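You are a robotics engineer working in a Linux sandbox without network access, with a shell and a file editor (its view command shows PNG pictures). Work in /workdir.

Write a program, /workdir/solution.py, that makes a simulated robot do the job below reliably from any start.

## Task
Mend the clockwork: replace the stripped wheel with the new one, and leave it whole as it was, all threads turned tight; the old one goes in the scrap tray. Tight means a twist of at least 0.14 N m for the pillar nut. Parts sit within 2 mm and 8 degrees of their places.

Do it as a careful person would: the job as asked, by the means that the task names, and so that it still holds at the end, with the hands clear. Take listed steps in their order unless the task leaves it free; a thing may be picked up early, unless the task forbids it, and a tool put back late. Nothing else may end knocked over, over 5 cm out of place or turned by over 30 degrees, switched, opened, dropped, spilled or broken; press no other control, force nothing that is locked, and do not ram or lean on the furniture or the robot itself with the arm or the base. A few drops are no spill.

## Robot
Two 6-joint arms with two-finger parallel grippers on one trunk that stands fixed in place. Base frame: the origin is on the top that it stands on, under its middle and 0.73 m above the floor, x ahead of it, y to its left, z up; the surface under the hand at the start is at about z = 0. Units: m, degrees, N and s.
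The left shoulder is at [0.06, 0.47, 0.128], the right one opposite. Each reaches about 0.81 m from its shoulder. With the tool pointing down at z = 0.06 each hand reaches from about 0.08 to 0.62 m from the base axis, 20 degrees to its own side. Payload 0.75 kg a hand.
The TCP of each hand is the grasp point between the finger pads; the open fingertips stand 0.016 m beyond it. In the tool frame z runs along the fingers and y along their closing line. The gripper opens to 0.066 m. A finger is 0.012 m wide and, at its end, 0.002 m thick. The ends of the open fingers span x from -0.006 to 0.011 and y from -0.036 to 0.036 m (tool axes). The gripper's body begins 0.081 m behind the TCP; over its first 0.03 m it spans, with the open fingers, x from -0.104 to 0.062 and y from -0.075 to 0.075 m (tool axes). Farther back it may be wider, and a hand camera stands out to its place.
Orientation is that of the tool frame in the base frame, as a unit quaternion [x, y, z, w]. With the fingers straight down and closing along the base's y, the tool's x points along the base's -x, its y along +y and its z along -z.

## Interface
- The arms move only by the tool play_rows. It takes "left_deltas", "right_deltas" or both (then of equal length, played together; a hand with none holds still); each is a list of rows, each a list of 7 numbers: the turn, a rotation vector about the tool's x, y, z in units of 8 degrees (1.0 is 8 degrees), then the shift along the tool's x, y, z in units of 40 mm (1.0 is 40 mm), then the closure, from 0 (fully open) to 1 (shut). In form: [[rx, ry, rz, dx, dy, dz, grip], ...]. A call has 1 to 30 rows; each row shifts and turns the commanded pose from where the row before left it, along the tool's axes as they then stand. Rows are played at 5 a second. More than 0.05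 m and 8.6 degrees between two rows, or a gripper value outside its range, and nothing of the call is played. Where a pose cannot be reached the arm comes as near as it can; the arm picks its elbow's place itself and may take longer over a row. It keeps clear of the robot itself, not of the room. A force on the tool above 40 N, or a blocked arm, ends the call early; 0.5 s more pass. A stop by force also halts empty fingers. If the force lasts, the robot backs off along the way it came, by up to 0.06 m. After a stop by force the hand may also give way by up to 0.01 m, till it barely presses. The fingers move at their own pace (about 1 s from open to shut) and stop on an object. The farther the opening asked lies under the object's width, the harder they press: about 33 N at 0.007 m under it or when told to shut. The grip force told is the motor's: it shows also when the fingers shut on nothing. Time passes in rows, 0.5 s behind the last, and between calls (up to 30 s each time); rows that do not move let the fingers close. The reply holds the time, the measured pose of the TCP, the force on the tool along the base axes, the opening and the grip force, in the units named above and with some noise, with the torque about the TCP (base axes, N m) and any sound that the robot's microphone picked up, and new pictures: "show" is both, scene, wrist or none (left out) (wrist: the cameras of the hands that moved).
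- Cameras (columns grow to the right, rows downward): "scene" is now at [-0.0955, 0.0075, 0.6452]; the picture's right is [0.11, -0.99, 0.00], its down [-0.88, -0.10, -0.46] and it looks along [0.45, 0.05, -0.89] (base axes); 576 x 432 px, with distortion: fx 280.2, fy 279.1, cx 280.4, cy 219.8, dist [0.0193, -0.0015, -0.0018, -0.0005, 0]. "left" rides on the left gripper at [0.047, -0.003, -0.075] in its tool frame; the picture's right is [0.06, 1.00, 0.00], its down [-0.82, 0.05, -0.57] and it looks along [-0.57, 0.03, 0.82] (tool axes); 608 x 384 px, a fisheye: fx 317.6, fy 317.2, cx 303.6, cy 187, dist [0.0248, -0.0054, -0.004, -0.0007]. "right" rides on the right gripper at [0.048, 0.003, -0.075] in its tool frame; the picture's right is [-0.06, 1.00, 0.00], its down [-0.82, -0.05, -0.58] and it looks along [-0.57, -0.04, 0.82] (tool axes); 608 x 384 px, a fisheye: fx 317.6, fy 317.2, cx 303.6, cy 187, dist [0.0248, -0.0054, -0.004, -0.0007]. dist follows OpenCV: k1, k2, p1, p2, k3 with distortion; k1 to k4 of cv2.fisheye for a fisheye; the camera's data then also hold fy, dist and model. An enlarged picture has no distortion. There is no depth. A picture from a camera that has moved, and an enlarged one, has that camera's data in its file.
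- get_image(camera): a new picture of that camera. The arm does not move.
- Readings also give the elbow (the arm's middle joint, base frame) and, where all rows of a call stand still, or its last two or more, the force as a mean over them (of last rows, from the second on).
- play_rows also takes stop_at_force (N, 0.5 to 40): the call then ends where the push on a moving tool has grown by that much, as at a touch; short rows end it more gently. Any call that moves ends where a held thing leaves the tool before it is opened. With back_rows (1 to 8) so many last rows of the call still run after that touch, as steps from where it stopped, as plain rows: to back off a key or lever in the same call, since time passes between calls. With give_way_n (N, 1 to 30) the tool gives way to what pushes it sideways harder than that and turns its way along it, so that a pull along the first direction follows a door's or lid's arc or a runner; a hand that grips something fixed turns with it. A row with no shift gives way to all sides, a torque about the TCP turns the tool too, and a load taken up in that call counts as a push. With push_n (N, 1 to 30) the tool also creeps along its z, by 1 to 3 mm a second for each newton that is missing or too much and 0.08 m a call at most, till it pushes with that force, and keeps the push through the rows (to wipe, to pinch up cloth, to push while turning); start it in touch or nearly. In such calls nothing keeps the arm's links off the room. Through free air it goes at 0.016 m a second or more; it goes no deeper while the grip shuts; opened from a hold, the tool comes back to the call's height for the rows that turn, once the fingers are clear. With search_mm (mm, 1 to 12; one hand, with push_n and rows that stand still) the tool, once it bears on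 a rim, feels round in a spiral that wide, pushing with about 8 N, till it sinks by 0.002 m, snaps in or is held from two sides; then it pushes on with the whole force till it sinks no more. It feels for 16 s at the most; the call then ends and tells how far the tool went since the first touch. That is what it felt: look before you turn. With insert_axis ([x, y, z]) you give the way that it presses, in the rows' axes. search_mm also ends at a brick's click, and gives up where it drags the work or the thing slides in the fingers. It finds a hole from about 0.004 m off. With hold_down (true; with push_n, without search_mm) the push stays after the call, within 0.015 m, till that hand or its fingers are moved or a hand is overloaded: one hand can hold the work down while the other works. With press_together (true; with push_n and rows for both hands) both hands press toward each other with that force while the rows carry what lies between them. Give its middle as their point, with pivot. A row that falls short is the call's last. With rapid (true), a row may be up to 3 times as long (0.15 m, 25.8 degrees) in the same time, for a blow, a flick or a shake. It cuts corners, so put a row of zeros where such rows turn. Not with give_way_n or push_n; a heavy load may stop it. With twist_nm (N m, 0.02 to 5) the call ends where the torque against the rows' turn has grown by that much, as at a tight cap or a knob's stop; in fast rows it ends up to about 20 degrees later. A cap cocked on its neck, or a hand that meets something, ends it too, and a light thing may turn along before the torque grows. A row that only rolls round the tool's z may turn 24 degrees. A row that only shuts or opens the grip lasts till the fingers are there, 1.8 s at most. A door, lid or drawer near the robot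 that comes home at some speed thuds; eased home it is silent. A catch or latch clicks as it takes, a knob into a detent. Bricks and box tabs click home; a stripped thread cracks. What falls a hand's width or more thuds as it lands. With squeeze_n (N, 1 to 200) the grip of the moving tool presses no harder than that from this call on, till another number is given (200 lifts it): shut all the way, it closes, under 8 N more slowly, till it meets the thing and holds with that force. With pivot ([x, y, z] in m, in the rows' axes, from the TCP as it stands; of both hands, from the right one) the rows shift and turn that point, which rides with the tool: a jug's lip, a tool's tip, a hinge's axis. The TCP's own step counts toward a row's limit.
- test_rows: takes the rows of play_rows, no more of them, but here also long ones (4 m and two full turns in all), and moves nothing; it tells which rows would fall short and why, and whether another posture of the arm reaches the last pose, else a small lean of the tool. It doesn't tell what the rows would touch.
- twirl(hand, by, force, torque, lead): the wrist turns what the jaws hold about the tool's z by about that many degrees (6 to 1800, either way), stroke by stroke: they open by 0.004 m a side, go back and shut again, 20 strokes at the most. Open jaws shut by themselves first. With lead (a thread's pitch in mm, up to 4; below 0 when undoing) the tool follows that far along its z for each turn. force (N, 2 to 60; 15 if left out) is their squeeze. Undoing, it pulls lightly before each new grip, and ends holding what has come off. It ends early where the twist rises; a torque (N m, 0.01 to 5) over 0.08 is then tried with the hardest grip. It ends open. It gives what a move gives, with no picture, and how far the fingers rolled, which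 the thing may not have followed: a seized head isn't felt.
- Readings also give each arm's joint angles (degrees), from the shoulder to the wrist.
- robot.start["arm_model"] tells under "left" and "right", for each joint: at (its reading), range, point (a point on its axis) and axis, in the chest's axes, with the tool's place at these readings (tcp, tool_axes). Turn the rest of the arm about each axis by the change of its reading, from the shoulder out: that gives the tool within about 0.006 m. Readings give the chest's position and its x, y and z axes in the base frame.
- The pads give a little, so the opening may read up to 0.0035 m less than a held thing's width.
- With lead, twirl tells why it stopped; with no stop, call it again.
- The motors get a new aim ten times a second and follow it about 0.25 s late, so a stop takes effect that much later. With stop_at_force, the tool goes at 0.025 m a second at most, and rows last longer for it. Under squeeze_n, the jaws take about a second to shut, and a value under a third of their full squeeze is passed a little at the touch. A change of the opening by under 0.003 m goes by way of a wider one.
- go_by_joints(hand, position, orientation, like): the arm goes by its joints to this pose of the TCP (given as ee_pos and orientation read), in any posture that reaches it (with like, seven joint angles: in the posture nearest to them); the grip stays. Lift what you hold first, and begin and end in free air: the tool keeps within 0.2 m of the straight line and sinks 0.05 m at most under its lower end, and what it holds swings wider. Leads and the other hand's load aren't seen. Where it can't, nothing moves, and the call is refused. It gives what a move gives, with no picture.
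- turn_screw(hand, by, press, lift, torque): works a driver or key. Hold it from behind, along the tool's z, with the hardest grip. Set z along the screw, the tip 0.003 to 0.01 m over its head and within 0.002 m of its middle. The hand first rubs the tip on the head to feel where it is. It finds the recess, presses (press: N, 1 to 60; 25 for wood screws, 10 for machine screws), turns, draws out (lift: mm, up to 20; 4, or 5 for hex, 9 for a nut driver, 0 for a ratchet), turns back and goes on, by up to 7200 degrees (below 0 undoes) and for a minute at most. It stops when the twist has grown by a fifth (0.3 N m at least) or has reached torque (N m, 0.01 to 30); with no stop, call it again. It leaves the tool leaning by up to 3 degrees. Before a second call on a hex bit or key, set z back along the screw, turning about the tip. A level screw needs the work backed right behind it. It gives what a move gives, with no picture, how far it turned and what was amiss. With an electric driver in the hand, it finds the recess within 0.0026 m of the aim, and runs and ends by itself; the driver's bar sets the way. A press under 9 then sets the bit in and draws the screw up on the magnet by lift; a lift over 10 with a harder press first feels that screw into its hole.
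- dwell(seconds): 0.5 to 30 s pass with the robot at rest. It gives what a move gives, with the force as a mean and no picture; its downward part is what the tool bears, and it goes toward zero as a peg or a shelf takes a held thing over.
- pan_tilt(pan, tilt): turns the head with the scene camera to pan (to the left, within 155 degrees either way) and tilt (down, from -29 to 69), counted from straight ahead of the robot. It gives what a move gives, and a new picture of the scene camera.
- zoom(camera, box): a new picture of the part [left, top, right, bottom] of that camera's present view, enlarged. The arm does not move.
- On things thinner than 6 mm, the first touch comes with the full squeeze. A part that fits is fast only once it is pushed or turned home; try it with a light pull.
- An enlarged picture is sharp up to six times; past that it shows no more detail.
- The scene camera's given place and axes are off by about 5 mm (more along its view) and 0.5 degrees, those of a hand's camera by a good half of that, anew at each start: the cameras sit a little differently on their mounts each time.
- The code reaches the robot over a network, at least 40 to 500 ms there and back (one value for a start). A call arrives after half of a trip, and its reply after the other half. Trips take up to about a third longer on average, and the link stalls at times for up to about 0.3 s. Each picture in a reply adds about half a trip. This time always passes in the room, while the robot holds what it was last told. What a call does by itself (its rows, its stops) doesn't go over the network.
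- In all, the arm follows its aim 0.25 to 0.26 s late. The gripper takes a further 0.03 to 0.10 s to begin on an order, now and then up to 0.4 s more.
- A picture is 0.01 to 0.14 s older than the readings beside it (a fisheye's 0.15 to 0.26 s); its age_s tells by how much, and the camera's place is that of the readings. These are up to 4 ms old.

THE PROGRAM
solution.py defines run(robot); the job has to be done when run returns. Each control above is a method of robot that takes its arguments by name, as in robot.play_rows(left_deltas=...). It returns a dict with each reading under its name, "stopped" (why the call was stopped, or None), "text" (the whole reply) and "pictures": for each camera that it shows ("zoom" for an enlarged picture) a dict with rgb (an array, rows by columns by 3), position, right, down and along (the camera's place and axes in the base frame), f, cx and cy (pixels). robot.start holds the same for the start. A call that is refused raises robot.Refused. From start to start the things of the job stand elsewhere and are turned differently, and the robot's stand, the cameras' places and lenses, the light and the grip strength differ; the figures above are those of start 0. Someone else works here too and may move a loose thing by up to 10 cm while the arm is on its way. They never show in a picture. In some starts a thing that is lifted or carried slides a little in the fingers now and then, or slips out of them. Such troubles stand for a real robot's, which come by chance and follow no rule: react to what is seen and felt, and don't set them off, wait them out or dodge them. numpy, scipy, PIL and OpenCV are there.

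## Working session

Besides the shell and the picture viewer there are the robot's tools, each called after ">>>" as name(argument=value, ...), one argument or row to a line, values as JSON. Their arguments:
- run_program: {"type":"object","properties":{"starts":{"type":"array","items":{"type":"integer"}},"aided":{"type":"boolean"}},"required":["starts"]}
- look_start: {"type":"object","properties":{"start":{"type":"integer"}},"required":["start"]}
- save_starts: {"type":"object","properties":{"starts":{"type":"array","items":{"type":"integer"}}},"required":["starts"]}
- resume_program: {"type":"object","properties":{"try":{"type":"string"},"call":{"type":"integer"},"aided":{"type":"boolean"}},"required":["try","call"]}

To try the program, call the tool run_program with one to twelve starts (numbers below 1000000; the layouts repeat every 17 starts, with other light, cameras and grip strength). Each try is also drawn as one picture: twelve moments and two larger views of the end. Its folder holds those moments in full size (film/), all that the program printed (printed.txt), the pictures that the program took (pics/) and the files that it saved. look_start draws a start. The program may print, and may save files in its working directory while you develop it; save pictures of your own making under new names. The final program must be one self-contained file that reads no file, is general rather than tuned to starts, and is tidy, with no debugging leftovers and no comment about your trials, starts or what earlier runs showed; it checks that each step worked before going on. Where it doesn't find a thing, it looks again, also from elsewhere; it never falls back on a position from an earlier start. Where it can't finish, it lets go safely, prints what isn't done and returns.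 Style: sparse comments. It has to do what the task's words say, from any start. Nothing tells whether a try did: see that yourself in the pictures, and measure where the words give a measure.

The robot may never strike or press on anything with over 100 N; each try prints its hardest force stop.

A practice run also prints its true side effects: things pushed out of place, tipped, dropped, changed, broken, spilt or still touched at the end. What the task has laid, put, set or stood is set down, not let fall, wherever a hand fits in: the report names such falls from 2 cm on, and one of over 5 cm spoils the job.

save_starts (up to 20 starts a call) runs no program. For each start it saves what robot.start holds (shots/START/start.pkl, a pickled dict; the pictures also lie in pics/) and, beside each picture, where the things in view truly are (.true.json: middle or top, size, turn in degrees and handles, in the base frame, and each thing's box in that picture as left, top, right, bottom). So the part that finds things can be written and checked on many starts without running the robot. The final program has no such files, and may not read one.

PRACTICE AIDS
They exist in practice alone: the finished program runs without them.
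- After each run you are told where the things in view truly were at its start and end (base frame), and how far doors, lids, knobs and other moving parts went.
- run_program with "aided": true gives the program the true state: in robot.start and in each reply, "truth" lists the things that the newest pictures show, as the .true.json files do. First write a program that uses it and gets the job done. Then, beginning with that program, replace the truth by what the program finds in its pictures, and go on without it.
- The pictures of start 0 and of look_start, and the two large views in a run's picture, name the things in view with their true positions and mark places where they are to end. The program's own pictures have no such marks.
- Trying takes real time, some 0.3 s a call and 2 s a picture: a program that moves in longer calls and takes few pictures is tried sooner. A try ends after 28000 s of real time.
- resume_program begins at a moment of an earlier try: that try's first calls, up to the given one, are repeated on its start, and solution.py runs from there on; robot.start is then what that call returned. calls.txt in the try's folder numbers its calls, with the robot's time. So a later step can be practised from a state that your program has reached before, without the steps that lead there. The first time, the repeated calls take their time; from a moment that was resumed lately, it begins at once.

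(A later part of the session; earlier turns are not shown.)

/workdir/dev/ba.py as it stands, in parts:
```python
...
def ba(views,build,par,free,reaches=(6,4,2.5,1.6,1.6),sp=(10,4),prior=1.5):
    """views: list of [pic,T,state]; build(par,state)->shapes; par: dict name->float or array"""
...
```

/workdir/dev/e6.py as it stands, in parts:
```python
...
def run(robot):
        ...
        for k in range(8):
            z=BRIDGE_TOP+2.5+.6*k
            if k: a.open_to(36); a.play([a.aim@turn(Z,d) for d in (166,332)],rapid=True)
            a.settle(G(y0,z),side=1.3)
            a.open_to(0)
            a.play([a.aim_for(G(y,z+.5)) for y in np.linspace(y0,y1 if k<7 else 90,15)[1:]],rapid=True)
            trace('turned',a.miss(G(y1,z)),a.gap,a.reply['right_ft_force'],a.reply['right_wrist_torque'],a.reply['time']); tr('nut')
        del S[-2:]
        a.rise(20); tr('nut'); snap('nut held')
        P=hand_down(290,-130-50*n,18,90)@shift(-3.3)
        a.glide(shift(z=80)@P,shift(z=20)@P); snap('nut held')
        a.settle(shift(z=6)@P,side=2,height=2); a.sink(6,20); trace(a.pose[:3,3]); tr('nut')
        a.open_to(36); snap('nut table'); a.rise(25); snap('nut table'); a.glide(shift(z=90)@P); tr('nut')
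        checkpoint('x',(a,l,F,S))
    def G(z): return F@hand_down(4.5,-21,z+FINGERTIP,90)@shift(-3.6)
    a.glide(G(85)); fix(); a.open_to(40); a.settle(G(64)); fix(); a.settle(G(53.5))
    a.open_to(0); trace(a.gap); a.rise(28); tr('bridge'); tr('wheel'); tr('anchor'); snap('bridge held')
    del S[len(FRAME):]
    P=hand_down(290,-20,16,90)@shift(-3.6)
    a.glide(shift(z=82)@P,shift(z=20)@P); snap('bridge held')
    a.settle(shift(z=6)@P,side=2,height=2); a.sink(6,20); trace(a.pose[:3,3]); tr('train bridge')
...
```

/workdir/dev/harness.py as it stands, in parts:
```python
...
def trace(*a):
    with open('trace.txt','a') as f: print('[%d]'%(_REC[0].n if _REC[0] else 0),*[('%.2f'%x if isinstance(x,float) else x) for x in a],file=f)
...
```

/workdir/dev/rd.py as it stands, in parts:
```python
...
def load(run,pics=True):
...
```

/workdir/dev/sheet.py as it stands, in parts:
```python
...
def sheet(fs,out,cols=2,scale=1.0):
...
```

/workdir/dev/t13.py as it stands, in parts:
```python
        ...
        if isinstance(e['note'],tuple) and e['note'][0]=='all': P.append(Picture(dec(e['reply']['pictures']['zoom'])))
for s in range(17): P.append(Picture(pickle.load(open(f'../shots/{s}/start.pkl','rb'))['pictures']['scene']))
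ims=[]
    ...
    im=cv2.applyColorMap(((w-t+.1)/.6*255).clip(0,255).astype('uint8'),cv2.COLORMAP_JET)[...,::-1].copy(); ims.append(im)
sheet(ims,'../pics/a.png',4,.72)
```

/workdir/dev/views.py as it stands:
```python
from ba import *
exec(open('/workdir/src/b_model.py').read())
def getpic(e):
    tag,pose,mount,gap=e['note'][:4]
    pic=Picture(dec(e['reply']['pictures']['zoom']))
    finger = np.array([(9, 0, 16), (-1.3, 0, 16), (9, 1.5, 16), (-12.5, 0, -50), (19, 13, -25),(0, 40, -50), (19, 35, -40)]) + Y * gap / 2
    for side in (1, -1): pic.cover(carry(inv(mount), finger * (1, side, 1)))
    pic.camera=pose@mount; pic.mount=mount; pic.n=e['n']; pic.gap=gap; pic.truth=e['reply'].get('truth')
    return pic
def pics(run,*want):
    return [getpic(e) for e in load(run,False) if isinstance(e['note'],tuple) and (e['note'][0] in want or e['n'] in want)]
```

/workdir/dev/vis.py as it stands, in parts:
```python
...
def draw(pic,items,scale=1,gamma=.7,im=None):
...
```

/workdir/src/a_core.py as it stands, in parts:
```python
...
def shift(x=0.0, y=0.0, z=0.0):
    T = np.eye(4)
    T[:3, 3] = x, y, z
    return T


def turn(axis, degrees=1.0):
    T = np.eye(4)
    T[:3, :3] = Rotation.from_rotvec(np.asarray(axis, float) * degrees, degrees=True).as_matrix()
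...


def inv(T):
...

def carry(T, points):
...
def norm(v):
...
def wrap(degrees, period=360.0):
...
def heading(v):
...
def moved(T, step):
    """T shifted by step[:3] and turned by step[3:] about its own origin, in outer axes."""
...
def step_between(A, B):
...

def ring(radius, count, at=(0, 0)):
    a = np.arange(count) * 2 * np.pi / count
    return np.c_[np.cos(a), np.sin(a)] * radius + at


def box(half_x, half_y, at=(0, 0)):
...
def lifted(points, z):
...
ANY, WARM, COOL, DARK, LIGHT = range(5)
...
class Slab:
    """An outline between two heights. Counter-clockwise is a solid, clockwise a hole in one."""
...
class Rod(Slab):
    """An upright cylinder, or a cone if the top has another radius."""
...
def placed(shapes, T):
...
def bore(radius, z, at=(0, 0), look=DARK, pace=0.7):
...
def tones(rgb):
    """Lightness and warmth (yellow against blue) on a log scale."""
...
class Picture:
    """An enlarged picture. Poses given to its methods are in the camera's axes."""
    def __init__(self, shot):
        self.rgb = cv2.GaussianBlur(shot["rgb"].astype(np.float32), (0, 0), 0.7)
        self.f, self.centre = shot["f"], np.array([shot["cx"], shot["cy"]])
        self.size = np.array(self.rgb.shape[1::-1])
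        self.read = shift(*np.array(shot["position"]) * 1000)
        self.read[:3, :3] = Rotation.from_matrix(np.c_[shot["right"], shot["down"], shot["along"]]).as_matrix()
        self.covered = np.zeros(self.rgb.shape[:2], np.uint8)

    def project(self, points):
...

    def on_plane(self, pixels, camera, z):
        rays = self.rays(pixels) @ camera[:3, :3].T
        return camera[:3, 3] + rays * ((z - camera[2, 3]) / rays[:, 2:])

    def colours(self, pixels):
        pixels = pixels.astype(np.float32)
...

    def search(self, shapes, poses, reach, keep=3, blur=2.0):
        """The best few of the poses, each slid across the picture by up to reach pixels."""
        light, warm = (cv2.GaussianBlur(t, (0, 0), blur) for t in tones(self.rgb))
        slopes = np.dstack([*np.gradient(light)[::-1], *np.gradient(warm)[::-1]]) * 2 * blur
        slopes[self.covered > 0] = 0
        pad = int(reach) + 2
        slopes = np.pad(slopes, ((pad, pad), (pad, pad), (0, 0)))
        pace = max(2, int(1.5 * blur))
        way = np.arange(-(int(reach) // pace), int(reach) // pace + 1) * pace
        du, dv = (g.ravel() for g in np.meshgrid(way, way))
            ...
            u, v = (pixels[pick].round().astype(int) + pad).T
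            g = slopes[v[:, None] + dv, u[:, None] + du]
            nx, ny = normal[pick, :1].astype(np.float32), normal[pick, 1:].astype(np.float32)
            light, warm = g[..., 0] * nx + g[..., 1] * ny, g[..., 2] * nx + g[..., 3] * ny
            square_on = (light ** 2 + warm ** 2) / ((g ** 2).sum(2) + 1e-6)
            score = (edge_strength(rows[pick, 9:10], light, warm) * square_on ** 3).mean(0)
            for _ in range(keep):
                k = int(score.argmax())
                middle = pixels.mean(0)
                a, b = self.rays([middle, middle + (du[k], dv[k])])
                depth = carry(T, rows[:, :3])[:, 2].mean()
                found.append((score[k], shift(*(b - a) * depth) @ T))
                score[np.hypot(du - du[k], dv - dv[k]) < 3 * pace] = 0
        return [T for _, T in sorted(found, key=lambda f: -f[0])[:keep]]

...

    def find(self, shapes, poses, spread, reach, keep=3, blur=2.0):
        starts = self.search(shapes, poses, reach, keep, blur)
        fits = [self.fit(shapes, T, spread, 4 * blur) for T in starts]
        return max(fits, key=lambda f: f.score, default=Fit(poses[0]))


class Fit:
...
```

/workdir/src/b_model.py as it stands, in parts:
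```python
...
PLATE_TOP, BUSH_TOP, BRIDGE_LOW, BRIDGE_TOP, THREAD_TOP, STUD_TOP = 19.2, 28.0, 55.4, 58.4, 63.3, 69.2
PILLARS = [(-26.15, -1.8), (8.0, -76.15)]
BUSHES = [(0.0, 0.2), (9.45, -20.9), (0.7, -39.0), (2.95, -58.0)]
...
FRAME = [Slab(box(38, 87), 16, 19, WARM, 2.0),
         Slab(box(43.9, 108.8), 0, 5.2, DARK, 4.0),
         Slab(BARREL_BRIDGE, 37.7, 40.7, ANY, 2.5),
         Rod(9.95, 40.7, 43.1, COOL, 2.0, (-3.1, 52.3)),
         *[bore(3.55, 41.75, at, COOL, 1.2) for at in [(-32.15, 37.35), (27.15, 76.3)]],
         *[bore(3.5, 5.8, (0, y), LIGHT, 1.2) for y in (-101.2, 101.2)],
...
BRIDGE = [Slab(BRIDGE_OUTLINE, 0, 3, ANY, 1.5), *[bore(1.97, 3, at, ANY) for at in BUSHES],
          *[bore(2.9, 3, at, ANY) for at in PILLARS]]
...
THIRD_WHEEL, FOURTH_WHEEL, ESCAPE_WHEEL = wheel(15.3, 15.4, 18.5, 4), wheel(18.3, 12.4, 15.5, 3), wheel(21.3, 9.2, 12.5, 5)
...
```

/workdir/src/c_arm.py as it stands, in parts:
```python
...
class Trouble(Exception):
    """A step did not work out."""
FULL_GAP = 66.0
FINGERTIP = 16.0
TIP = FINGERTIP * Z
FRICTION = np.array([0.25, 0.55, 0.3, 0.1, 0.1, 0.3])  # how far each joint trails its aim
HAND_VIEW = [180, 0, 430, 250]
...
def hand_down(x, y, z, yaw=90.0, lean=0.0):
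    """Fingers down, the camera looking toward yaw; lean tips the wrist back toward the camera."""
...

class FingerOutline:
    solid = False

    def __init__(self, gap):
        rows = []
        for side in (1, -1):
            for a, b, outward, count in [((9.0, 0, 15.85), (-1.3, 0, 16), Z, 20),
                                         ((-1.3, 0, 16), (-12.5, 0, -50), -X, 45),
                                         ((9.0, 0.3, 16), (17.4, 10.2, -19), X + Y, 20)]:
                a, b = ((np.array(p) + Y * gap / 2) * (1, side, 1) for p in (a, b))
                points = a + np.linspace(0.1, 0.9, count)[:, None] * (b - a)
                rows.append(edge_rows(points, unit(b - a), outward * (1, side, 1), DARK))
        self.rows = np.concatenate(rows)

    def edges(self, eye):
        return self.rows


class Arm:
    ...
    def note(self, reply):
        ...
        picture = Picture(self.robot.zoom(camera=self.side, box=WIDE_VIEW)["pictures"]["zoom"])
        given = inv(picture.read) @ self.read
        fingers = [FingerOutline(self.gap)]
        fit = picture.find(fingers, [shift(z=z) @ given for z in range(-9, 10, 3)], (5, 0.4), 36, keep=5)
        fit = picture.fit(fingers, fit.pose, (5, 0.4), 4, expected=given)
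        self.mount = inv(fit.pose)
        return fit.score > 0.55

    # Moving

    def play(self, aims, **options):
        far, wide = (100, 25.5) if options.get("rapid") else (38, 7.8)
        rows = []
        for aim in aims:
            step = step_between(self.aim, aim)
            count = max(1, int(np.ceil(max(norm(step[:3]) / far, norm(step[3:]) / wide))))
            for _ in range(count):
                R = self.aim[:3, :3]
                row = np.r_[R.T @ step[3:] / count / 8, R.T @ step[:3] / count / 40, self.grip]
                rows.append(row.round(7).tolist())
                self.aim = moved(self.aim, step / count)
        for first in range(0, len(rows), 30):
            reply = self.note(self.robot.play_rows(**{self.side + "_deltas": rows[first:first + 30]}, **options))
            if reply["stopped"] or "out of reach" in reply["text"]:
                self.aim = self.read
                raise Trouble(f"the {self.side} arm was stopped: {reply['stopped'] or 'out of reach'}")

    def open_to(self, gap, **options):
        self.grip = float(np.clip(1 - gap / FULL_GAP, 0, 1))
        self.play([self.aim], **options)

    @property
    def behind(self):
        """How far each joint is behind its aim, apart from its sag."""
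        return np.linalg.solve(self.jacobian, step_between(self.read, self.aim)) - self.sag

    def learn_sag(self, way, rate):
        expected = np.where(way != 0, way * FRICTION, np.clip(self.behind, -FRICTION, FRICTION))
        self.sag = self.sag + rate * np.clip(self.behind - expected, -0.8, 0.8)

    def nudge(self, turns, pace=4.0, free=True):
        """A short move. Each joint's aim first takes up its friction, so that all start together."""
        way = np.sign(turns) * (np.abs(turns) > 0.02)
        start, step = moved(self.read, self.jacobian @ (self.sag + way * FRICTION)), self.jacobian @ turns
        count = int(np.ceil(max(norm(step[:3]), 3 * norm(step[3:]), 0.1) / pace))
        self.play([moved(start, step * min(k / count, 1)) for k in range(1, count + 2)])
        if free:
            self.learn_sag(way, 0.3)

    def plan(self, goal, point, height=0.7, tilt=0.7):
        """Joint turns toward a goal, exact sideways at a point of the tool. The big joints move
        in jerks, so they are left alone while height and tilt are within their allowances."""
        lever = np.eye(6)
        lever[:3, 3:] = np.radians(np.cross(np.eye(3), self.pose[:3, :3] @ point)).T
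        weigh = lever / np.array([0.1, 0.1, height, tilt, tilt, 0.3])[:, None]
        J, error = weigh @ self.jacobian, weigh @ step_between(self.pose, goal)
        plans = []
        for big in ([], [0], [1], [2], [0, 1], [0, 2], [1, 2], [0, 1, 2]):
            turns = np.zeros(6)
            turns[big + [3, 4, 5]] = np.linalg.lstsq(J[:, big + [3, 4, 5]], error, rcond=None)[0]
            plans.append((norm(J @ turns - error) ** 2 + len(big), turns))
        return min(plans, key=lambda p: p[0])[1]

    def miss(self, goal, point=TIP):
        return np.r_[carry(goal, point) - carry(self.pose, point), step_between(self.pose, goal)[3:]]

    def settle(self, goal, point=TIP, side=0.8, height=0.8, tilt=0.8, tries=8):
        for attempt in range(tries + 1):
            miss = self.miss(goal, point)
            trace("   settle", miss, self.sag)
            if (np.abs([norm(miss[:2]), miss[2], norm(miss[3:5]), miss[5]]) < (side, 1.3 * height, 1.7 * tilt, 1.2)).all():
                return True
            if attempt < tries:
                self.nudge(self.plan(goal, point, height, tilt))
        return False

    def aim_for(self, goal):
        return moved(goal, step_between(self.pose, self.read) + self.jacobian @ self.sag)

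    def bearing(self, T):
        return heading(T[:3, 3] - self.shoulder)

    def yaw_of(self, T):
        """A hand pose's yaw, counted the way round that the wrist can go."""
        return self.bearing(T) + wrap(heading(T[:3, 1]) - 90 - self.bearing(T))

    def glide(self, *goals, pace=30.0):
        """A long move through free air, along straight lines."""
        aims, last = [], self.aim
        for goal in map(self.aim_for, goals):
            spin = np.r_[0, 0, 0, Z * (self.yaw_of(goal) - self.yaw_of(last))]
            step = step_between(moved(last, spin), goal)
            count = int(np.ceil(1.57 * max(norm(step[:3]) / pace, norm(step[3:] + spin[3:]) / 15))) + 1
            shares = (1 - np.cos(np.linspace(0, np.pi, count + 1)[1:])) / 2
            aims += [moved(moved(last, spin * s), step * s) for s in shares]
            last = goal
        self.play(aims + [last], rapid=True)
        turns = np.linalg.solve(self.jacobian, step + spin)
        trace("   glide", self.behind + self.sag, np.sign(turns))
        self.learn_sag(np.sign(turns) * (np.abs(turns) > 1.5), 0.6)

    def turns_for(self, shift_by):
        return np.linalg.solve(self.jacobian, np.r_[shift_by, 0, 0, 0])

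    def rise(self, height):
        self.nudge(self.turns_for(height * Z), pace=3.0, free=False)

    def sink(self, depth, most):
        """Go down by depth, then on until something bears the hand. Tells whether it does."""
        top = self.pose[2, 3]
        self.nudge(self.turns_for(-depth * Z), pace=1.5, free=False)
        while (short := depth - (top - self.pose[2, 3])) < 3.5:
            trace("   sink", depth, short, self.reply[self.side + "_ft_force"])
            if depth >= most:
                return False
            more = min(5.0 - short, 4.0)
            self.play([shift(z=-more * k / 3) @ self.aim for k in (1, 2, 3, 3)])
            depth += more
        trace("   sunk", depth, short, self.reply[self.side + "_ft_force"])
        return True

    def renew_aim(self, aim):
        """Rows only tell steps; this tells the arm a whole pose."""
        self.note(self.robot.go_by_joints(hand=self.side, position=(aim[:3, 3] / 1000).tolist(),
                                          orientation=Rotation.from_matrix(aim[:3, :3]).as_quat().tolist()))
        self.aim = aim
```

View /workdir/pics/a.png

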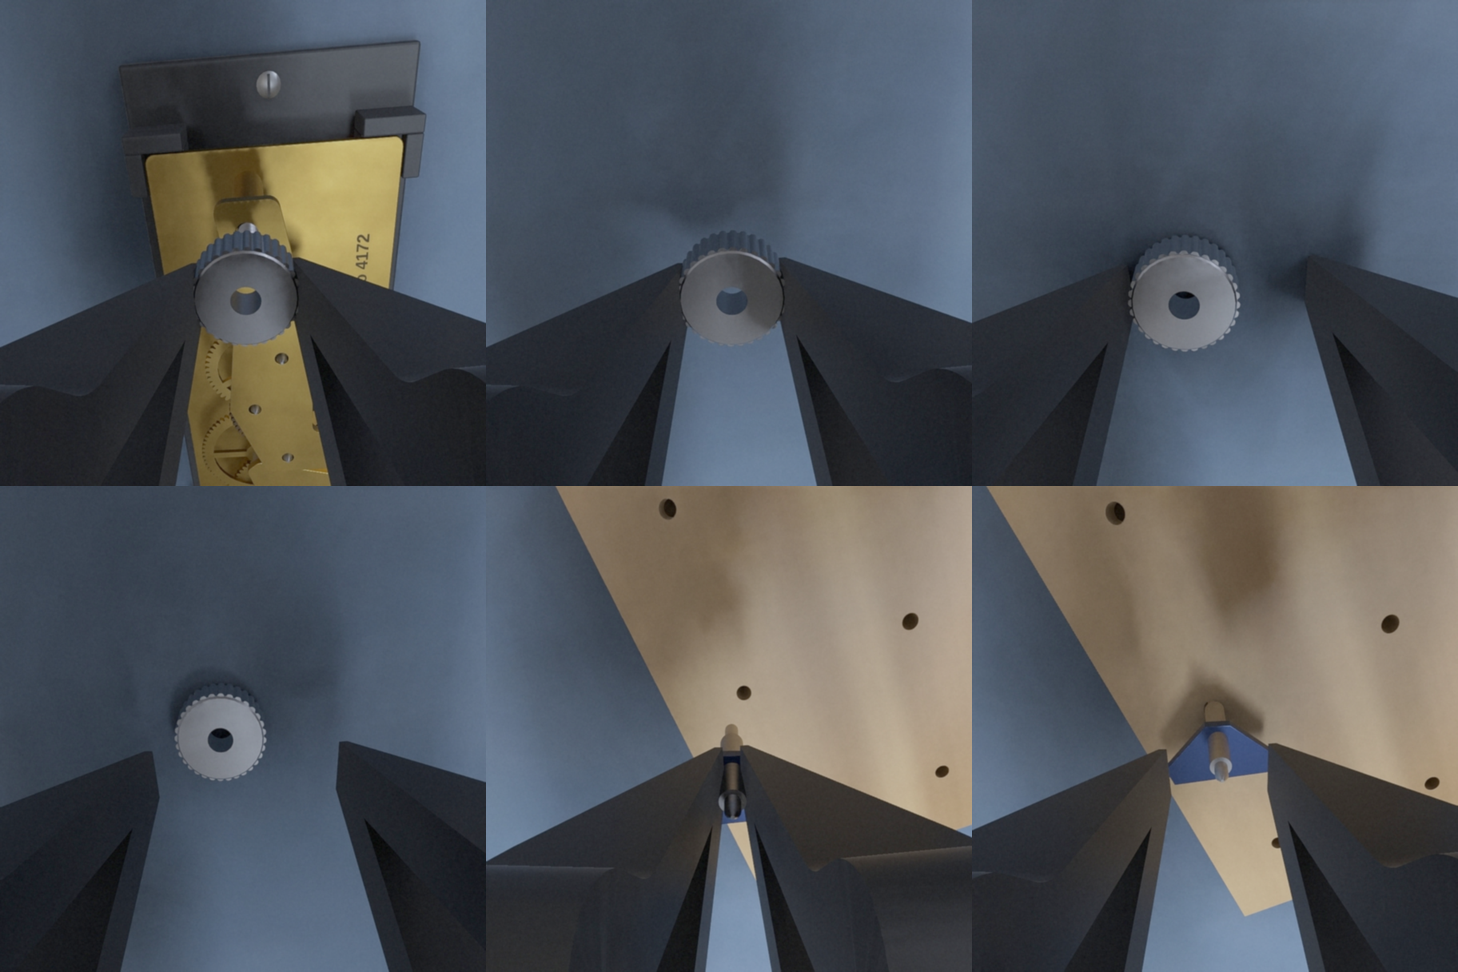

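```bash
cd /workdir/dev && cat > t14.py <<'E'
from views import *
V=pics(13,'fix'); print([p.n for p in V])
F=shift(171,-35)
def build(p,st):
    S=FRAME+placed(BRIDGE,shift(z=BRIDGE_LOW))
    for k in range(st):
        S=S+placed([Rod(9.0,0,8,pace=0),Slab(ring(float(p['r']),48),float(p['z']),float(p['z']),ANY,1.0),bore(float(p['b']),float(p['z']))],shift(*PILLARS[k],BRIDGE_TOP))
    return S
par=dict(r=9.4,z=8.8,b=2.9)
views=[]
for p,st in zip(V[1:3],(2,1)):
    f=p.find(build(par,st),[inv(p.camera)@F],(3,.5),16,2); views.append([p,f.pose,st])
for run in (12,):
  for p in pics(run,'fix')[1:3]:
    f=p.find(build(par,2),[inv(p.camera)@F],(3,.5),16,2); print(f.score)
    if f.score>.5: views.append([p,f.pose,2])
par=ba(views,build,par,['r','z','b'],reaches=(3,2,1.6,1.6))
ims=[draw(p,[(build(par,st),T)]) for p,T,st in views[:2]]
N=[Rod(9.0,0,8,pace=0),Slab(ring(float(par['r']),48),8.8,8.8,ANY,1.0),bore(float(par['b']),8.8),Slab(ring(float(par['b']),32)[::-1],0,8.8,ANY,.7,hides=False)]
for p in pics(13,'nut held'):
    H=inv(hand_down(0,0,18)@shift(-3.3)); back=inv(p.mount)
    f=p.find(N,[back@H],(3,1),20); print(p.n,f.score,(p.mount@f.pose)[:3,3],step_between(H,p.mount@f.pose),np.sqrt(np.diag(f.covariance)))
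ims.append(draw(p,[(N,f.pose)]))
for p in pics(13,'nut table'):
    H=shift(290,-180 if p.n<80 else -130); back=inv(p.camera)
    f=p.find(N,[back@H],(3,1),30); print(p.n,f.score,(p.camera@f.pose)[:3,3])
# bushes
V=pics(14,'open'); views=[]
def build2(p,st):
    S=FRAME+placed(THIRD_WHEEL,shift(*BUSHES[0],PLATE_TOP))
    for at in p['at']:
        S=S+[Rod(float(p['R']),19,float(p['z']),ANY,1.2,at),bore(float(p['c']),float(p['z']),at,ANY),bore(float(p['b']),float(p['zb']),at)]
    return S
par=dict(R=4,z=29,c=2.7,b=1.55,zb=28,at=BUSHES[1:])
for p in V:
    f=p.find(build2(par,0),[inv(p.camera)@F],(3,.5),24,2); views.append([p,f.pose,0])
par=ba(views,build2,par,['R','z','c','b','zb','at'],reaches=(3,2,1.6,1.6))
ims.append(draw(views[0][0],[(build2(par,0),views[0][1])]))
sheet(ims,'../pics/a.png',2,1)
E
python t14.py
```

```text
[7, 9, 68, 130, 133]
scores [0.66 0.57]
r = 9.34  sd 0.03
z = 8.83  sd 0.10
b = 2.88  sd 0.04Traceback (most recent call last):
  File "/workdir/dev/t14.py", line 21, in <module>
    H=inv(hand_down(0,0,18)@shift(-3.3)); back=inv(p.mount)
          ^^^^^^^^^
NameError: name 'hand_down' is not defined
```

View /workdir/pics/a.png

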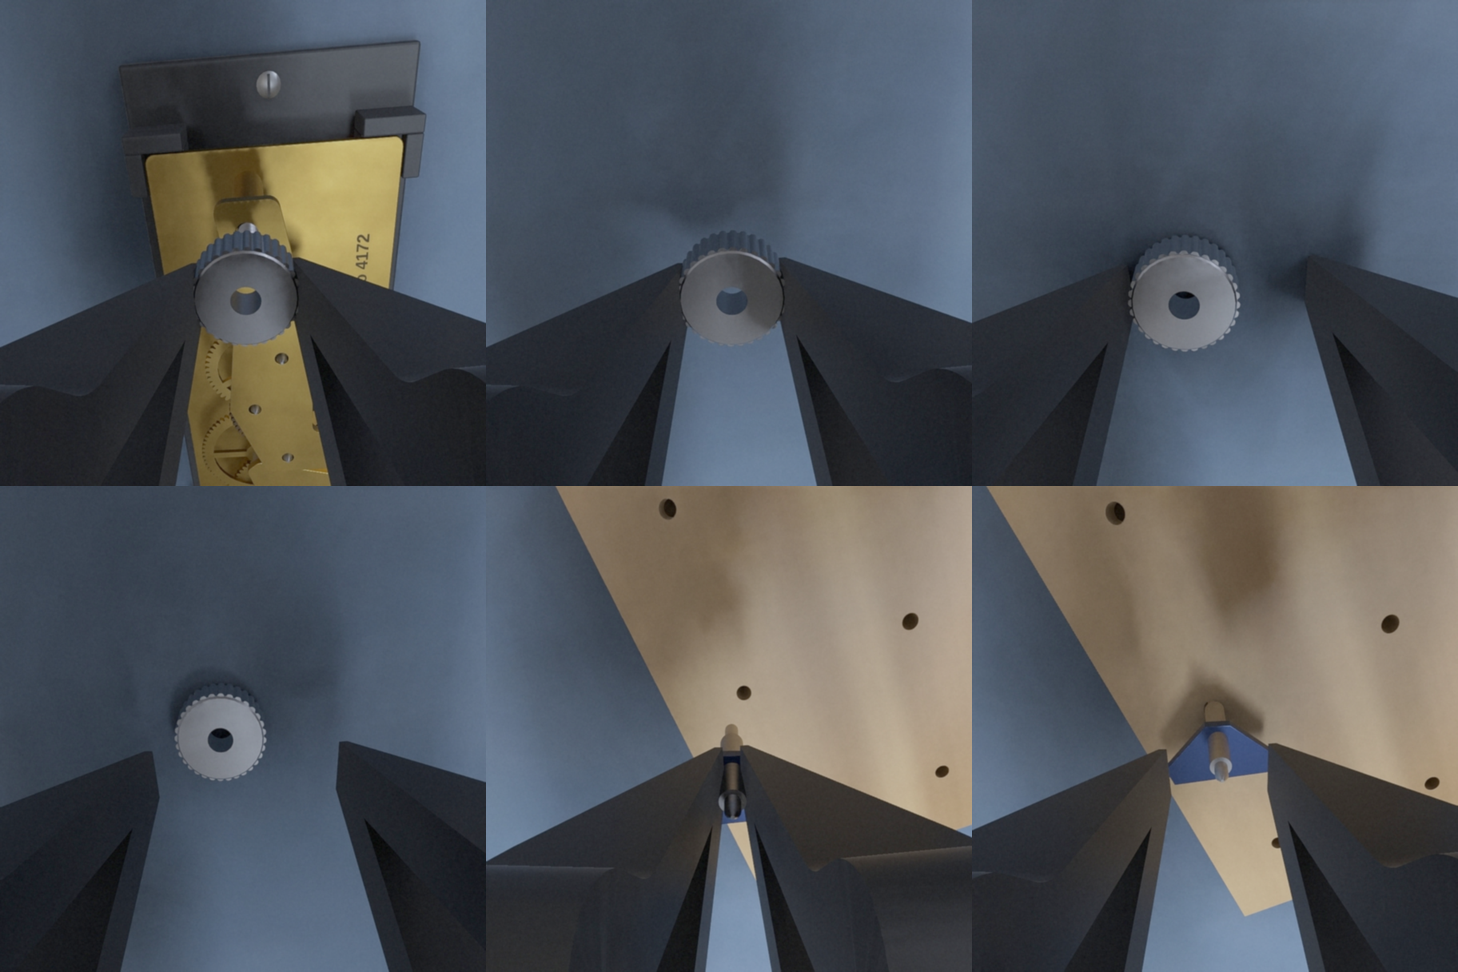

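```bash
cd /workdir/dev && sed -i "s#^exec(open('/workdir/src/b_model.py').read())#for _f in sorted(glob.glob('/workdir/src/[b-y]_*.py')): exec(open(_f).read())\ntrace=print#" views.py && sed -i 's/sheet(ims,.*/sheet(ims[1:],"..\/pics\/a.png",3,.8)/; s/,Slab(ring(float(par\[.b.\]),32)\[::-1\],0,8.8,ANY,.7,hides=False)//' t14.py && python t14.py
```

```text
[7, 9, 68, 130, 133]
scores [0.66 0.57]
r = 9.34  sd 0.03
z = 8.83  sd 0.10
b = 2.88  sd 0.04
56 0.6179538619412547 [ 3.751 -0.073 17.013] [ 0.451 -0.073 -0.987 -0.301 -0.401  0.017] [0.135 0.083 0.734 0.883 0.876 0.938]
58 0.4610597574608943 [ 3.53  -0.105 17.76 ] [ 0.23  -0.105 -0.24  -0.129  0.052  0.032] [0.136 0.095 0.741 0.894 0.878 0.943]
118 0.4922775677928376 [ 2.292 -0.098 16.324] [-1.008 -0.098 -1.676  0.082 -0.246  0.047] [0.137 0.092 0.732 0.879 0.872 0.937]
120 0.47228561483119597 [ 2.208 -0.06  16.595] [-1.092 -0.06  -1.405 -0.093 -0.083  0.025] [0.134 0.095 0.728 0.88  0.874 0.937]
63 0.5574222795088704 [ 290.463 -179.862    0.784]
65 0.5764390966693246 [ 290.239 -179.459    0.19 ]
125 0.5178685394734455 [ 289.932 -129.888    4.977]
127 0.5330945143364229 [ 290.475 -127.585    0.956]
scores [0.67 0.6  0.67 0.71 0.66]
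R = 3.96  sd 0.02
z = 29.09  sd 0.05
c = 2.56  sd 0.02
b = 1.55  sd 1.50
zb = 28.0  sd 1.50
at = [[9.36, -20.91], [0.65, -38.95], [2.94, -58.06]]  sd 0.04
```

View /workdir/pics/a.png

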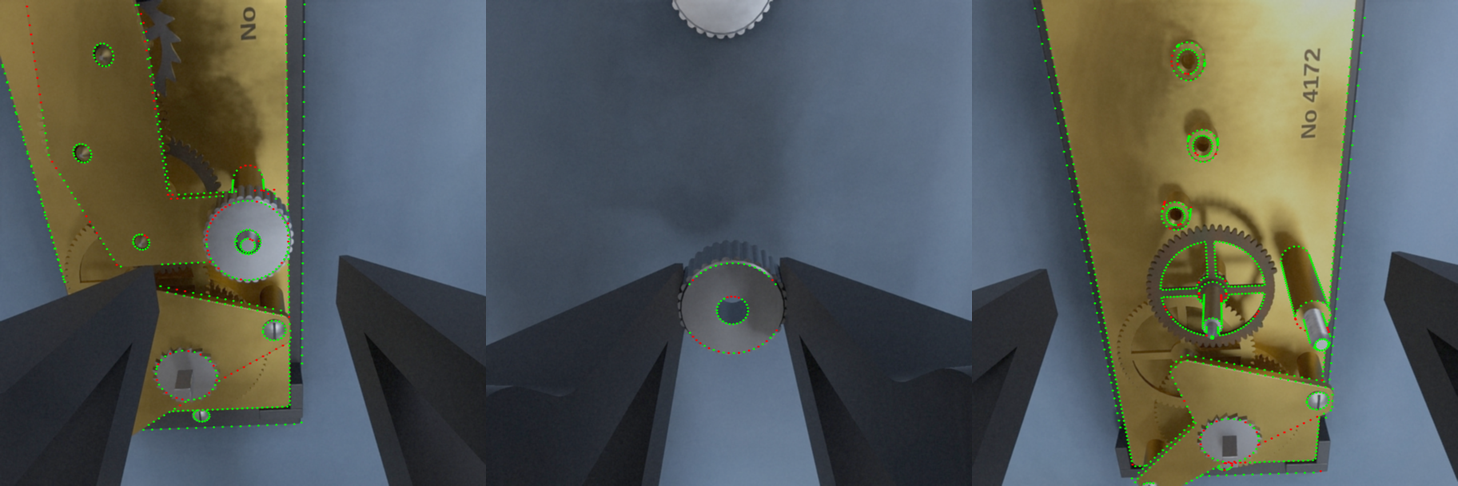

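```bash
cd /workdir && cp -r src dev/src_v1 && python - <<'E'
import re
p='src/a_core.py'; s=open(p).read()
s=s.replace('''    def search(self, shapes, poses, reach, keep=3, blur=2.0):
        """The best few of the poses, each slid across the picture by up to reach pixels."""''','''    def search(self, shapes, poses, reach, keep, blur, up):
        """The best few of the poses, each slid square to up by at most reach pixels."""''')
s=s.replace('''                middle = pixels.mean(0)
                a, b = self.rays([middle, middle + (du[k], dv[k])])
                depth = carry(T, rows[:, :3])[:, 2].mean()
                found.append((score[k], shift(*(b - a) * depth) @ T))''','''                middle = carry(T, rows[:, :3]).mean(0)
                ray = self.rays(self.project(middle) + (du[k], dv[k]))[0]
                found.append((score[k], shift(*ray * (middle @ up) / (ray @ up) - middle) @ T))''')
s=s.replace('''    def find(self, shapes, poses, spread, reach, keep=3, blur=2.0):
        starts = self.search(shapes, poses, reach, keep, blur)
        fits = [self.fit(shapes, T, spread, 4 * blur) for T in starts]
        return max(fits, key=lambda f: f.score, default=Fit(poses[0]))
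''','''    def find(self, shapes, poses, spread, reach, keep=3, blur=2.0, axes=None):
        starts = self.search(shapes, poses, reach, keep, blur, Z if axes is None else axes[:, 2])
        fits = [self.fit(shapes, T, spread, 4 * blur, axes=axes) for T in starts]
        return max(fits, key=lambda f: f.score, default=Fit(poses[0]))

    def locate(self, shapes, poses, spread, reach, keep=3, blur=2.0, camera=None):
        """Like find, but in the axes that the camera's pose is given in, with reach in mm."""
        camera = self.camera if camera is None else camera
        back = inv(camera)
        reach = reach * self.f / norm((back @ poses[0])[:3, 3])
        fit = self.find(shapes, [back @ T for T in poses], spread, reach, keep, blur, back[:3, :3])
        fit.pose = camera @ fit.pose
        return fit
''')
s=s.replace('''        self.covered = np.zeros(self.rgb.shape[:2], np.uint8)
''','''        self.camera = self.read
        self.covered = np.zeros(self.rgb.shape[:2], np.uint8)
''')
s=s.replace('''    def on_plane(self, pixels, camera, z):
        rays = self.rays(pixels) @ camera[:3, :3].T
        return camera[:3, 3] + rays * ((z - camera[2, 3]) / rays[:, 2:])

''','')
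s=s.replace('''def ring(radius''','''def upright(T, z=0.0):
    return shift(*T[:2, 3], z) @ turn(Z, heading(T[:3, 0]))


def spun(T, angles):
    return [T @ turn(Z, angle) for angle in angles]


def ring(radius''')
open(p,'w').write(s)
E
cat > src/b_model.py <<'E'


# ---------------------------------------------------------------- what the things look like

# The frame's origin is on the table under the middle of its plate, with y toward the barrel.
PLATE_TOP, BUSH_TOP, BRIDGE_LOW, BRIDGE_TOP, THREAD_TOP, STUD_TOP = 19.2, 29.1, 55.4, 58.4, 63.3, 69.2
PITCH = 0.8
PILLARS = [(-26.15, -1.8), (8.0, -76.15)]
BUSHES = [(0.0, 0.2), (9.4, -20.9), (0.7, -39.0), (2.95, -58.05)]
BARREL_BRIDGE = [(-37.3, 42.1), (-36.8, 33.3), (10.0, 19.9), (14.7, 24.5), (7.9, 46.4), (32.6, 73.1),
                 (24.3, 82.2), (-13.8, 56.2)]
FRAME = [Slab(box(38, 87), 16, 19, WARM, 2.0),
         Slab(box(43.9, 108.8), 0, 5.2, DARK, 4.0),
         Slab(BARREL_BRIDGE, 37.7, 40.7, ANY, 2.5),
         Rod(9.95, 40.7, 43.1, COOL, 2.0, (-3.1, 52.3)),
         *[circle(3.55, 41.75, at, COOL, 1.2) for at in [(-32.15, 37.35), (27.15, 76.3)]],
         *[circle(3.5, 5.8, (0, y), LIGHT, 1.2) for y in (-101.2, 101.2)],
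         *[Slab(box(9, 10, (x, y)), 5, 18.9, pace=0) for x in (-35, 35) for y in (-83, 83)],
         *[shape for at in BUSHES for shape in (Rod(4, 19, BUSH_TOP, ANY, 1.2, at),
                                                circle(2.55, BUSH_TOP, at, ANY))],
         *[shape for at in PILLARS for shape in (Rod(4.5, 19, BRIDGE_LOW, ANY, 1.5, at, foot=True),
                                                 Rod(2.5, BRIDGE_LOW, 67, ANY, 1.0, at, rim=False),
                                                 Rod(2.5, 67, STUD_TOP, ANY, 0.6, at, top=1.6))]]

NUT = [Rod(9.3, 0, 8.8, pace=0), circle(9.35, 8.8, look=ANY, pace=1.0), circle(2.9, 8.8, pace=0.4)]

BRIDGE_OUTLINE = [(7.0, 6.25), (-33.0, 6.4), (-33.0, -9.6), (-8.2, -9.8), (-8.0, -42.1), (-0.8, -83.7),
                  (15.3, -83.8), (12.1, -59.9), (17.05, -20.7)]
BRIDGE = [Slab(BRIDGE_OUTLINE, 0, 3, ANY, 1.5), *[circle(1.97, 3, at, ANY) for at in BUSHES],
          *[circle(2.9, 3, at, ANY) for at in PILLARS]]


def arbor(low):
    """What stands above a wheel. An arbor's origin is at the tip of its lower pivot."""
    return [Rod(2.5, low, 35.8, ANY, 1.0), Rod(1.5, 35.8, 39.4, ANY, 0.7, rim=False),
            Rod(1.5, 39.4, 41.3, ANY, 0.5, top=0.35)]


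def wheel(top, inner, outer, spokes):
    windows = []
    for spoke in np.radians(np.arange(spokes) * 360 / spokes - 90):
        arcs = []
        for radius, way in ((inner, -1), (5.0, 1)):
            half = np.arcsin(1.2 / radius)
            angles = spoke + np.linspace(half, 2 * np.pi / spokes - half, 12)[::way]
            arcs.append(np.c_[np.cos(angles), np.sin(angles)] * radius)
        windows.append(Slab(np.concatenate(arcs), top, top, ANY, 1.0))
    return [*windows, Rod(outer, top - 2, top, pace=0), Rod(4, top, top + 2, ANY, 1.2), *arbor(top + 2)]


THIRD_WHEEL = wheel(15.3, 15.4, 18.5, 4)
FOURTH_WHEEL = wheel(18.3, 12.4, 15.5, 3)
ESCAPE_WHEEL = wheel(21.3, 9.2, 12.5, 5)
ANCHOR = [Slab([(11.75, 12.55), (-14.0, 10.2), (-15.0, 5.65), (-3.0, -4.1), (2.9, -4.1), (13.7, 7.95)],
               22.4, 24.4, COOL, 1.0),
          Rod(2.5, 10, 22.4, ANY, 1.0, rim=False, foot=True), *arbor(24.4)]

BLOCK_TOP, HOLE_DEPTH = 18.0, 10.0
BLOCK_HOLES = [(x, y) for x in (-24, 24) for y in (-48, 0, 48)]
BLOCK = [Slab(box(46, 72), 0, BLOCK_TOP, WARM, 2.0, foot=False),
         *[circle(2, BLOCK_TOP, at, pace=0.5) for at in BLOCK_HOLES]]

TRAY_FLOOR = 4.0
TRAY = [Slab(box(50, 40), 20, 22, WARM, 2.0)]
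E
python - <<'E'
p='/workdir/src/c_arm.py'; s=open(p).read()
a=s.index('    # Moving'); 
s=s[:a]+'''    # Moving

    def rows_to(self, aims, far, wide):
        rows, last = [], self.aim
        for aim in aims:
            step = step_between(last, aim)
            count = max(1, int(np.ceil(max(norm(step[:3]) / far, norm(step[3:]) / wide))))
            for _ in range(count):
                R = last[:3, :3]
                row = np.r_[R.T @ step[3:] / count / 8, R.T @ step[:3] / count / 40, self.grip]
                rows.append(row.round(7).tolist())
                last = moved(last, step / count)
        return rows

    def play(self, aims, **options):
        rows = self.rows_to(aims, *((100, 25.5) if options.get("rapid") else (38, 7.8)))
        for first in range(0, len(rows), 30):
            reply = self.note(self.robot.play_rows(**{self.side + "_deltas": rows[first:first + 30]}, **options))
            if reply["stopped"] or "out of reach" in reply["text"]:
                self.aim = self.read
                raise Trouble(f"the {self.side} arm was stopped: {reply['stopped'] or 'out of reach'}")
        self.aim = aims[-1]

    def open_to(self, gap, squeeze=200):
        self.grip = float(np.clip(1 - gap / FULL_GAP, 0, 1))
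        self.play([self.aim], squeeze_n=squeeze)

    @property
    def behind(self):
        """How far each joint is behind its aim, apart from its sag."""
        return np.linalg.solve(self.jacobian, step_between(self.read, self.aim)) - self.sag

    def learn_sag(self, way, rate):
        expected = np.where(way != 0, way * FRICTION, np.clip(self.behind, -FRICTION, FRICTION))
        self.sag = self.sag + rate * np.clip(self.behind - expected, -0.8, 0.8)

    def nudge(self, turns, pace=4.0, free=True):
        """A short move. Each joint's aim first takes up its friction, so that all start together."""
        way = np.sign(turns) * (np.abs(turns) > 0.02)
        start, step = moved(self.read, self.jacobian @ (self.sag + way * FRICTION)), self.jacobian @ turns
        count = int(np.ceil(max(norm(step[:3]), 3 * norm(step[3:]), 0.1) / pace))
        self.play([moved(start, step * min(k / count, 1)) for k in range(1, count + 2)])
        if free:
            self.learn_sag(way, 0.3)

    def relax(self):
        self.nudge(np.zeros(6), free=False)

    def plan(self, goal, point, height, tilt):
        """Joint turns toward a goal, exact sideways at a point of the tool. The big joints move
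        in jerks, so they are left alone while height and tilt are within their allowances."""
        lever = np.eye(6)
        lever[:3, 3:] = np.radians(np.cross(np.eye(3), self.pose[:3, :3] @ point)).T
        weigh = lever / np.array([0.1, 0.1, height, tilt, tilt, 0.3])[:, None]
        J, error = weigh @ self.jacobian, weigh @ step_between(self.pose, goal)
        plans = []
        for big in ([], [0], [1], [2], [0, 1], [0, 2], [1, 2], [0, 1, 2]):
            turns = np.zeros(6)
            turns[big + [3, 4, 5]] = np.linalg.lstsq(J[:, big + [3, 4, 5]], error, rcond=None)[0]
            plans.append((norm(J @ turns - error) ** 2 + len(big), turns))
        return min(plans, key=lambda p: p[0])[1]

    def miss(self, goal, point=PINCH):
        return np.r_[carry(goal, point) - carry(self.pose, point), step_between(self.pose, goal)[3:]]

    def settle(self, goal, points=(PINCH,), side=0.8, height=0.8, tilt=0.8, tries=10):
        """Nudge until the given points of the tool are on their marks, coming down in stages."""
        middle = np.mean(points, 0)
        for attempt in range(tries + 1):
            miss = self.miss(goal, middle)
            aside = max(norm(self.miss(goal, point)[:2]) for point in points)
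            trace("   settle", miss, aside, self.sag)
            if (np.abs([aside, miss[2], norm(miss[3:5]), miss[5]]) < (side, 1.3 * height, 1.7 * tilt, 1.2)).all():
                return True
            drop = -miss[2]
            spare = drop if aside > 3.5 and drop > 0 else max(0, 0.3 * (drop - 4), drop - 16)
            if attempt < tries:
                self.nudge(self.plan(shift(z=spare) @ goal, middle, height, tilt))
        return False

    def aim_for(self, goal):
        return moved(goal, step_between(self.pose, self.read) + self.jacobian @ self.sag)

    def bearing(self, T):
        return heading(T[:3, 3] - self.shoulder)

    def stretch(self, T):
        return norm(T[:2, 3] - self.shoulder[:2])

    def yaw_of(self, T):
        """A hand pose's yaw, counted the way round that the wrist can go."""
        return self.bearing(T) + wrap(heading(T[:3, 1]) - 90 - self.bearing(T))

    def path(self, start, goals, pace=30.0):
        """Poses along straight lines through the goals, easing in and out of each."""
        poses = []
        for last, goal in zip([start, *goals], goals):
            spin = np.r_[0, 0, 0, Z * (self.yaw_of(goal) - self.yaw_of(last))]
            step = step_between(moved(last, spin), goal)
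            count = int(np.ceil(1.57 * max(norm(step[:3]) / pace, norm(step[3:] + spin[3:]) * 2 / pace))) + 1
            shares = (1 - np.cos(np.linspace(0, np.pi, count + 1)[1:])) / 2
            poses += [moved(moved(last, spin * s), step * s) for s in shares]
        return poses

    def can_reach(self, *goals):
        aims = self.path(self.aim, [self.aim_for(goal) for goal in goals], 150)
        reply = self.robot.test_rows(**{self.side + "_deltas": self.rows_to(aims, 1000, 180)[:30]})
        return "fall short" not in reply["text"]

    def glide(self, *goals):
        """A long move through free air."""
        aims = [self.aim, *map(self.aim_for, goals)]
        self.play(self.path(aims[0], aims[1:]) + aims[-1:], rapid=True)
        turns = np.linalg.solve(self.jacobian, step_between(*aims[-2:]))
        trace("   glide", self.pose[:3, 3], self.yaw_of(self.pose), self.behind + self.sag, np.sign(turns))
        self.learn_sag(np.sign(turns) * (np.abs(turns) > 1.5), 0.6)

    def go_by_joints(self, goal):
        self.note(self.robot.go_by_joints(hand=self.side, position=(goal[:3, 3] / 1000).tolist(),
                                          orientation=Rotation.from_matrix(goal[:3, :3]).as_quat().tolist()))
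        self.aim = goal

    def turns_for(self, shift_by):
        return np.linalg.solve(self.jacobian, np.r_[shift_by, 0, 0, 0])

    def rise(self, height):
        self.nudge(self.turns_for(height * Z), pace=3.0, free=False)

    def lower(self, goal, point=PINCH, beyond=3.0):
        """Step down toward the goal until something bears the hand. Tells the height left over."""
        step, drag = 2.5, None
        for _ in range(24):
            before = self.miss(goal, point)
            if before[2] > beyond:
                break
            self.nudge(self.turns_for(np.r_[0.6 * before[:2], -step]), pace=1.3, free=False)
            gained = self.miss(goal, point)[2] - before[2]
            force = self.reply[self.side + "_ft_force"][2]
            drag = min(force, 6.0) if drag is None else drag
            trace("   lower", self.miss(goal, point), step, gained, self.reply[self.side + "_ft_force"])
            if gained < 0.6 and (force > drag + 4 or step > 5):
                break
            step = step + 1 if gained < 0.6 else 2.5
        return -self.miss(goal, point)[2]
'''
s=s.replace('''FINGERTIP = 16.0
TIP = FINGERTIP * Z
''','''PINCH = np.array([3.6, 0.0, 16.0])  # midway between the ends of the fingers, in the tool's axes
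''')
s=s.replace('''class FingerOutline:''','''def pinch_at(point, yaw=90.0, lean=0.0):
    return hand_down(*point, yaw, lean) @ shift(*-PINCH)


class FingerOutline:''')
open(p,'w').write(s)
E
cat > src/d_bench.py <<'E'


# ---------------------------------------------------------------- the bench

CELL = 2.0
GRID = np.dstack(np.meshgrid(np.arange(-130, 500, CELL), np.arange(-480, 480, CELL), indexing="ij"))
POLE, POLE_RADIUS = np.array([-22.0, 0.0]), 20.0  # carries the robot's head
LEAFLET_SLOPE, LEAFLET_TOP = 0.33, 265.0
HAND_OUTLINE = np.array([(x, y * side, z) for side in (1, -1) for z in (-81, -130) for x, y in
                         [(-104, 0), (-104, 22), (-80, 22), (-55, 22), (-20, 50), (-20, 75), (0, 75),
                          (20, 75), (20, 50), (62, 14)]] + [(0, 36, 16), (0, -36, 16)])


def disc(radius):
    return cv2.getStructuringElement(cv2.MORPH_ELLIPSE, (2 * round(radius / CELL) + 1,) * 2)


def opened(mask, radius):
    return cv2.morphologyEx(mask.astype(np.uint8), cv2.MORPH_OPEN, disc(radius)) > 0


def patches(mask):
    count, labels = cv2.connectedComponents(mask.astype(np.uint8))
    return [labels == k for k in range(1, count)]


def distance_from(mask):
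    return cv2.distanceTransform((~mask).astype(np.uint8), cv2.DIST_L2, 5) * CELL


def cell_of(points):
    index = np.round((np.asarray(points)[..., :2] - GRID[0, 0]) / CELL).astype(int)
    return tuple(np.clip(index, 0, np.array(GRID.shape[:2]) - 1).T)


class Bench:
    """The table as the head camera sees it, charted on a grid."""

    pose = np.eye(4)

    def __init__(self, robot):
        self.robot = robot
        self.trim = np.eye(4)
        self.whole = self.bare = self.warm = self.red = self.top = self.wall = self.to_leaflet = None

    def turn_head(self, pan, tilt):
        self.whole = Picture(self.robot.pan_tilt(pan=pan, tilt=tilt)["pictures"]["scene"])

    def view(self, at, half_x, half_y):
        corners = carry(inv(self.whole.read), lifted(box(half_x, half_y, at), 20))
        pixels = np.clip(self.whole.project(corners), 0, self.whole.size).round().astype(int)
        reply = self.robot.zoom(camera="scene", box=[*pixels.min(0).tolist(), *pixels.max(0).tolist()])
        picture = Picture(reply["pictures"]["zoom"])
        picture.camera = picture.read @ self.trim
        return picture

    def chart(self):
        picture = self.view((160, -20), 290, 470)
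        rgb = picture.colours(picture.project(carry(inv(picture.camera), np.dstack([GRID, 0 * GRID[..., 0]]))))
        warm = tones(rgb)[1]
        self.warm = warm - np.percentile(warm[50:-70, 90:-90], 20)
        self.red = np.log((rgb[..., 0] + 14) * (rgb[..., 2] + 14) / (rgb[..., 1] + 14) ** 2) > 0.2
        self.bare = self.warm < 0.11
        table = max(patches(opened(self.bare, 4)), key=np.sum)
        near, self.wall = np.percentile(GRID[table][:, 0], (0.3, 99.7))
        self.top = (GRID[..., 0] > near + 2) & (GRID[..., 0] < self.wall - 6)
        behind = GRID[..., 0] > self.wall - 12
        tall = [patch for patch in patches(opened(~self.bare & self.top, 50)) if (patch & behind).any()]
        self.to_leaflet = distance_from(np.any(tall + [np.zeros_like(behind)], 0))

    def oblongs(self, size, red=False):
        """Poses of the warm or red patches, those nearest to this size first."""
        found = []
        for patch in patches(opened((self.warm > 0.33) & (self.red == red) & self.top & (self.to_leaflet > 0), 3)):
            middle, sides, angle = cv2.minAreaRect(GRID[patch].astype(np.float32))
            pose = shift(*middle) @ turn(Z, wrap(angle + 90 * (sides[0] > sides[1]), 180))
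            found.append((norm(np.sort(sides) - size), pose))
        return [pose for misfit, pose in sorted(found, key=lambda f: f[0]) if misfit < 70]

    def small_things(self):
        """Where something smaller than a hand lies, the larger first."""
        covered = cv2.morphologyEx((~self.bare).astype(np.uint8), cv2.MORPH_CLOSE, disc(4)) > 0
        small = opened(covered & ~opened(covered, 26) & self.top & (self.to_leaflet > 10), 4)
        return [GRID[patch].mean(0) for patch in sorted(patches(small), key=np.sum, reverse=True)]

    def free_spots(self, radius, taken):
        room = distance_from(~(self.bare & self.top))
        for at, size in taken:
            room = np.minimum(room, np.linalg.norm(GRID - at[:2], axis=2) - size)
        return GRID[::5, ::5][room[::5, ::5] > radius]

    def clearance(self, hand):
        """How far a hand in this pose stays from the wall, the leaflet and the robot's pole."""
        points = carry(hand, HAND_OUTLINE)
        leaflet = self.to_leaflet[cell_of(points - np.outer(points[:, 2], X * LEAFLET_SLOPE))]
        leaflet = np.maximum(leaflet, points[:, 2] - LEAFLET_TOP)
        pole = np.linalg.norm(points[:, :2] - POLE, axis=1) - POLE_RADIUS
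        return float(min(self.wall - points[:, 0].max(), leaflet.min(), pole.min()))
E
cat > dev/t15.py <<'E'
from views import *
import json
P=[]
for s in (18,20,26,27,28,29,32):
    for e in load('15:%d'%s,False):
        if isinstance(e['note'],tuple) and e['note'][0]=='all': P.append((s%17,Picture(dec(e['reply']['pictures']['zoom']))))
for s in range(17): P.append((s,Picture(pickle.load(open(f'../shots/{s}/start.pkl','rb'))['pictures']['scene'])))
ims=[]
for s,p in P:
    b=Bench(None); b.view=lambda *a:p; b.chart()
    im=np.dstack([~b.bare*120+b.red*130,(b.to_leaflet==0)*120+~b.top*60,~b.bare*100]).astype('uint8')
    def mark(xy,t): cv2.putText(im,t,tuple(int(v) for v in cell_of(xy)[::-1]),0,.6,(255,255,255),1)
    for n,size,red in (('F',(80,182),False),('B',(96,148),False),('T',(83,103),True)):
        o=b.oblongs(size,red)
        if o: mark(o[0][:2,3],n)
    for k,xy in enumerate(b.small_things()): mark(xy,str(k))
    print(s,b.wall,end='; ')
    ims.append(im)
sheet(ims,'../pics/a.png',4,.7)
E
cd dev; python t15.py
```

```text
Traceback (most recent call last):
  File "/workdir/dev/t15.py", line 1, in <module>
    from views import *
  File "/workdir/dev/views.py", line 2, in <module>
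    for _f in sorted(glob.glob('/workdir/src/[b-y]_*.py')): exec(open(_f).read())
                                                            ~~~~^^^^^^^^^^^^^^^^^
  File "<string>", line 16, in <module>
NameError: name 'circle' is not defined
```

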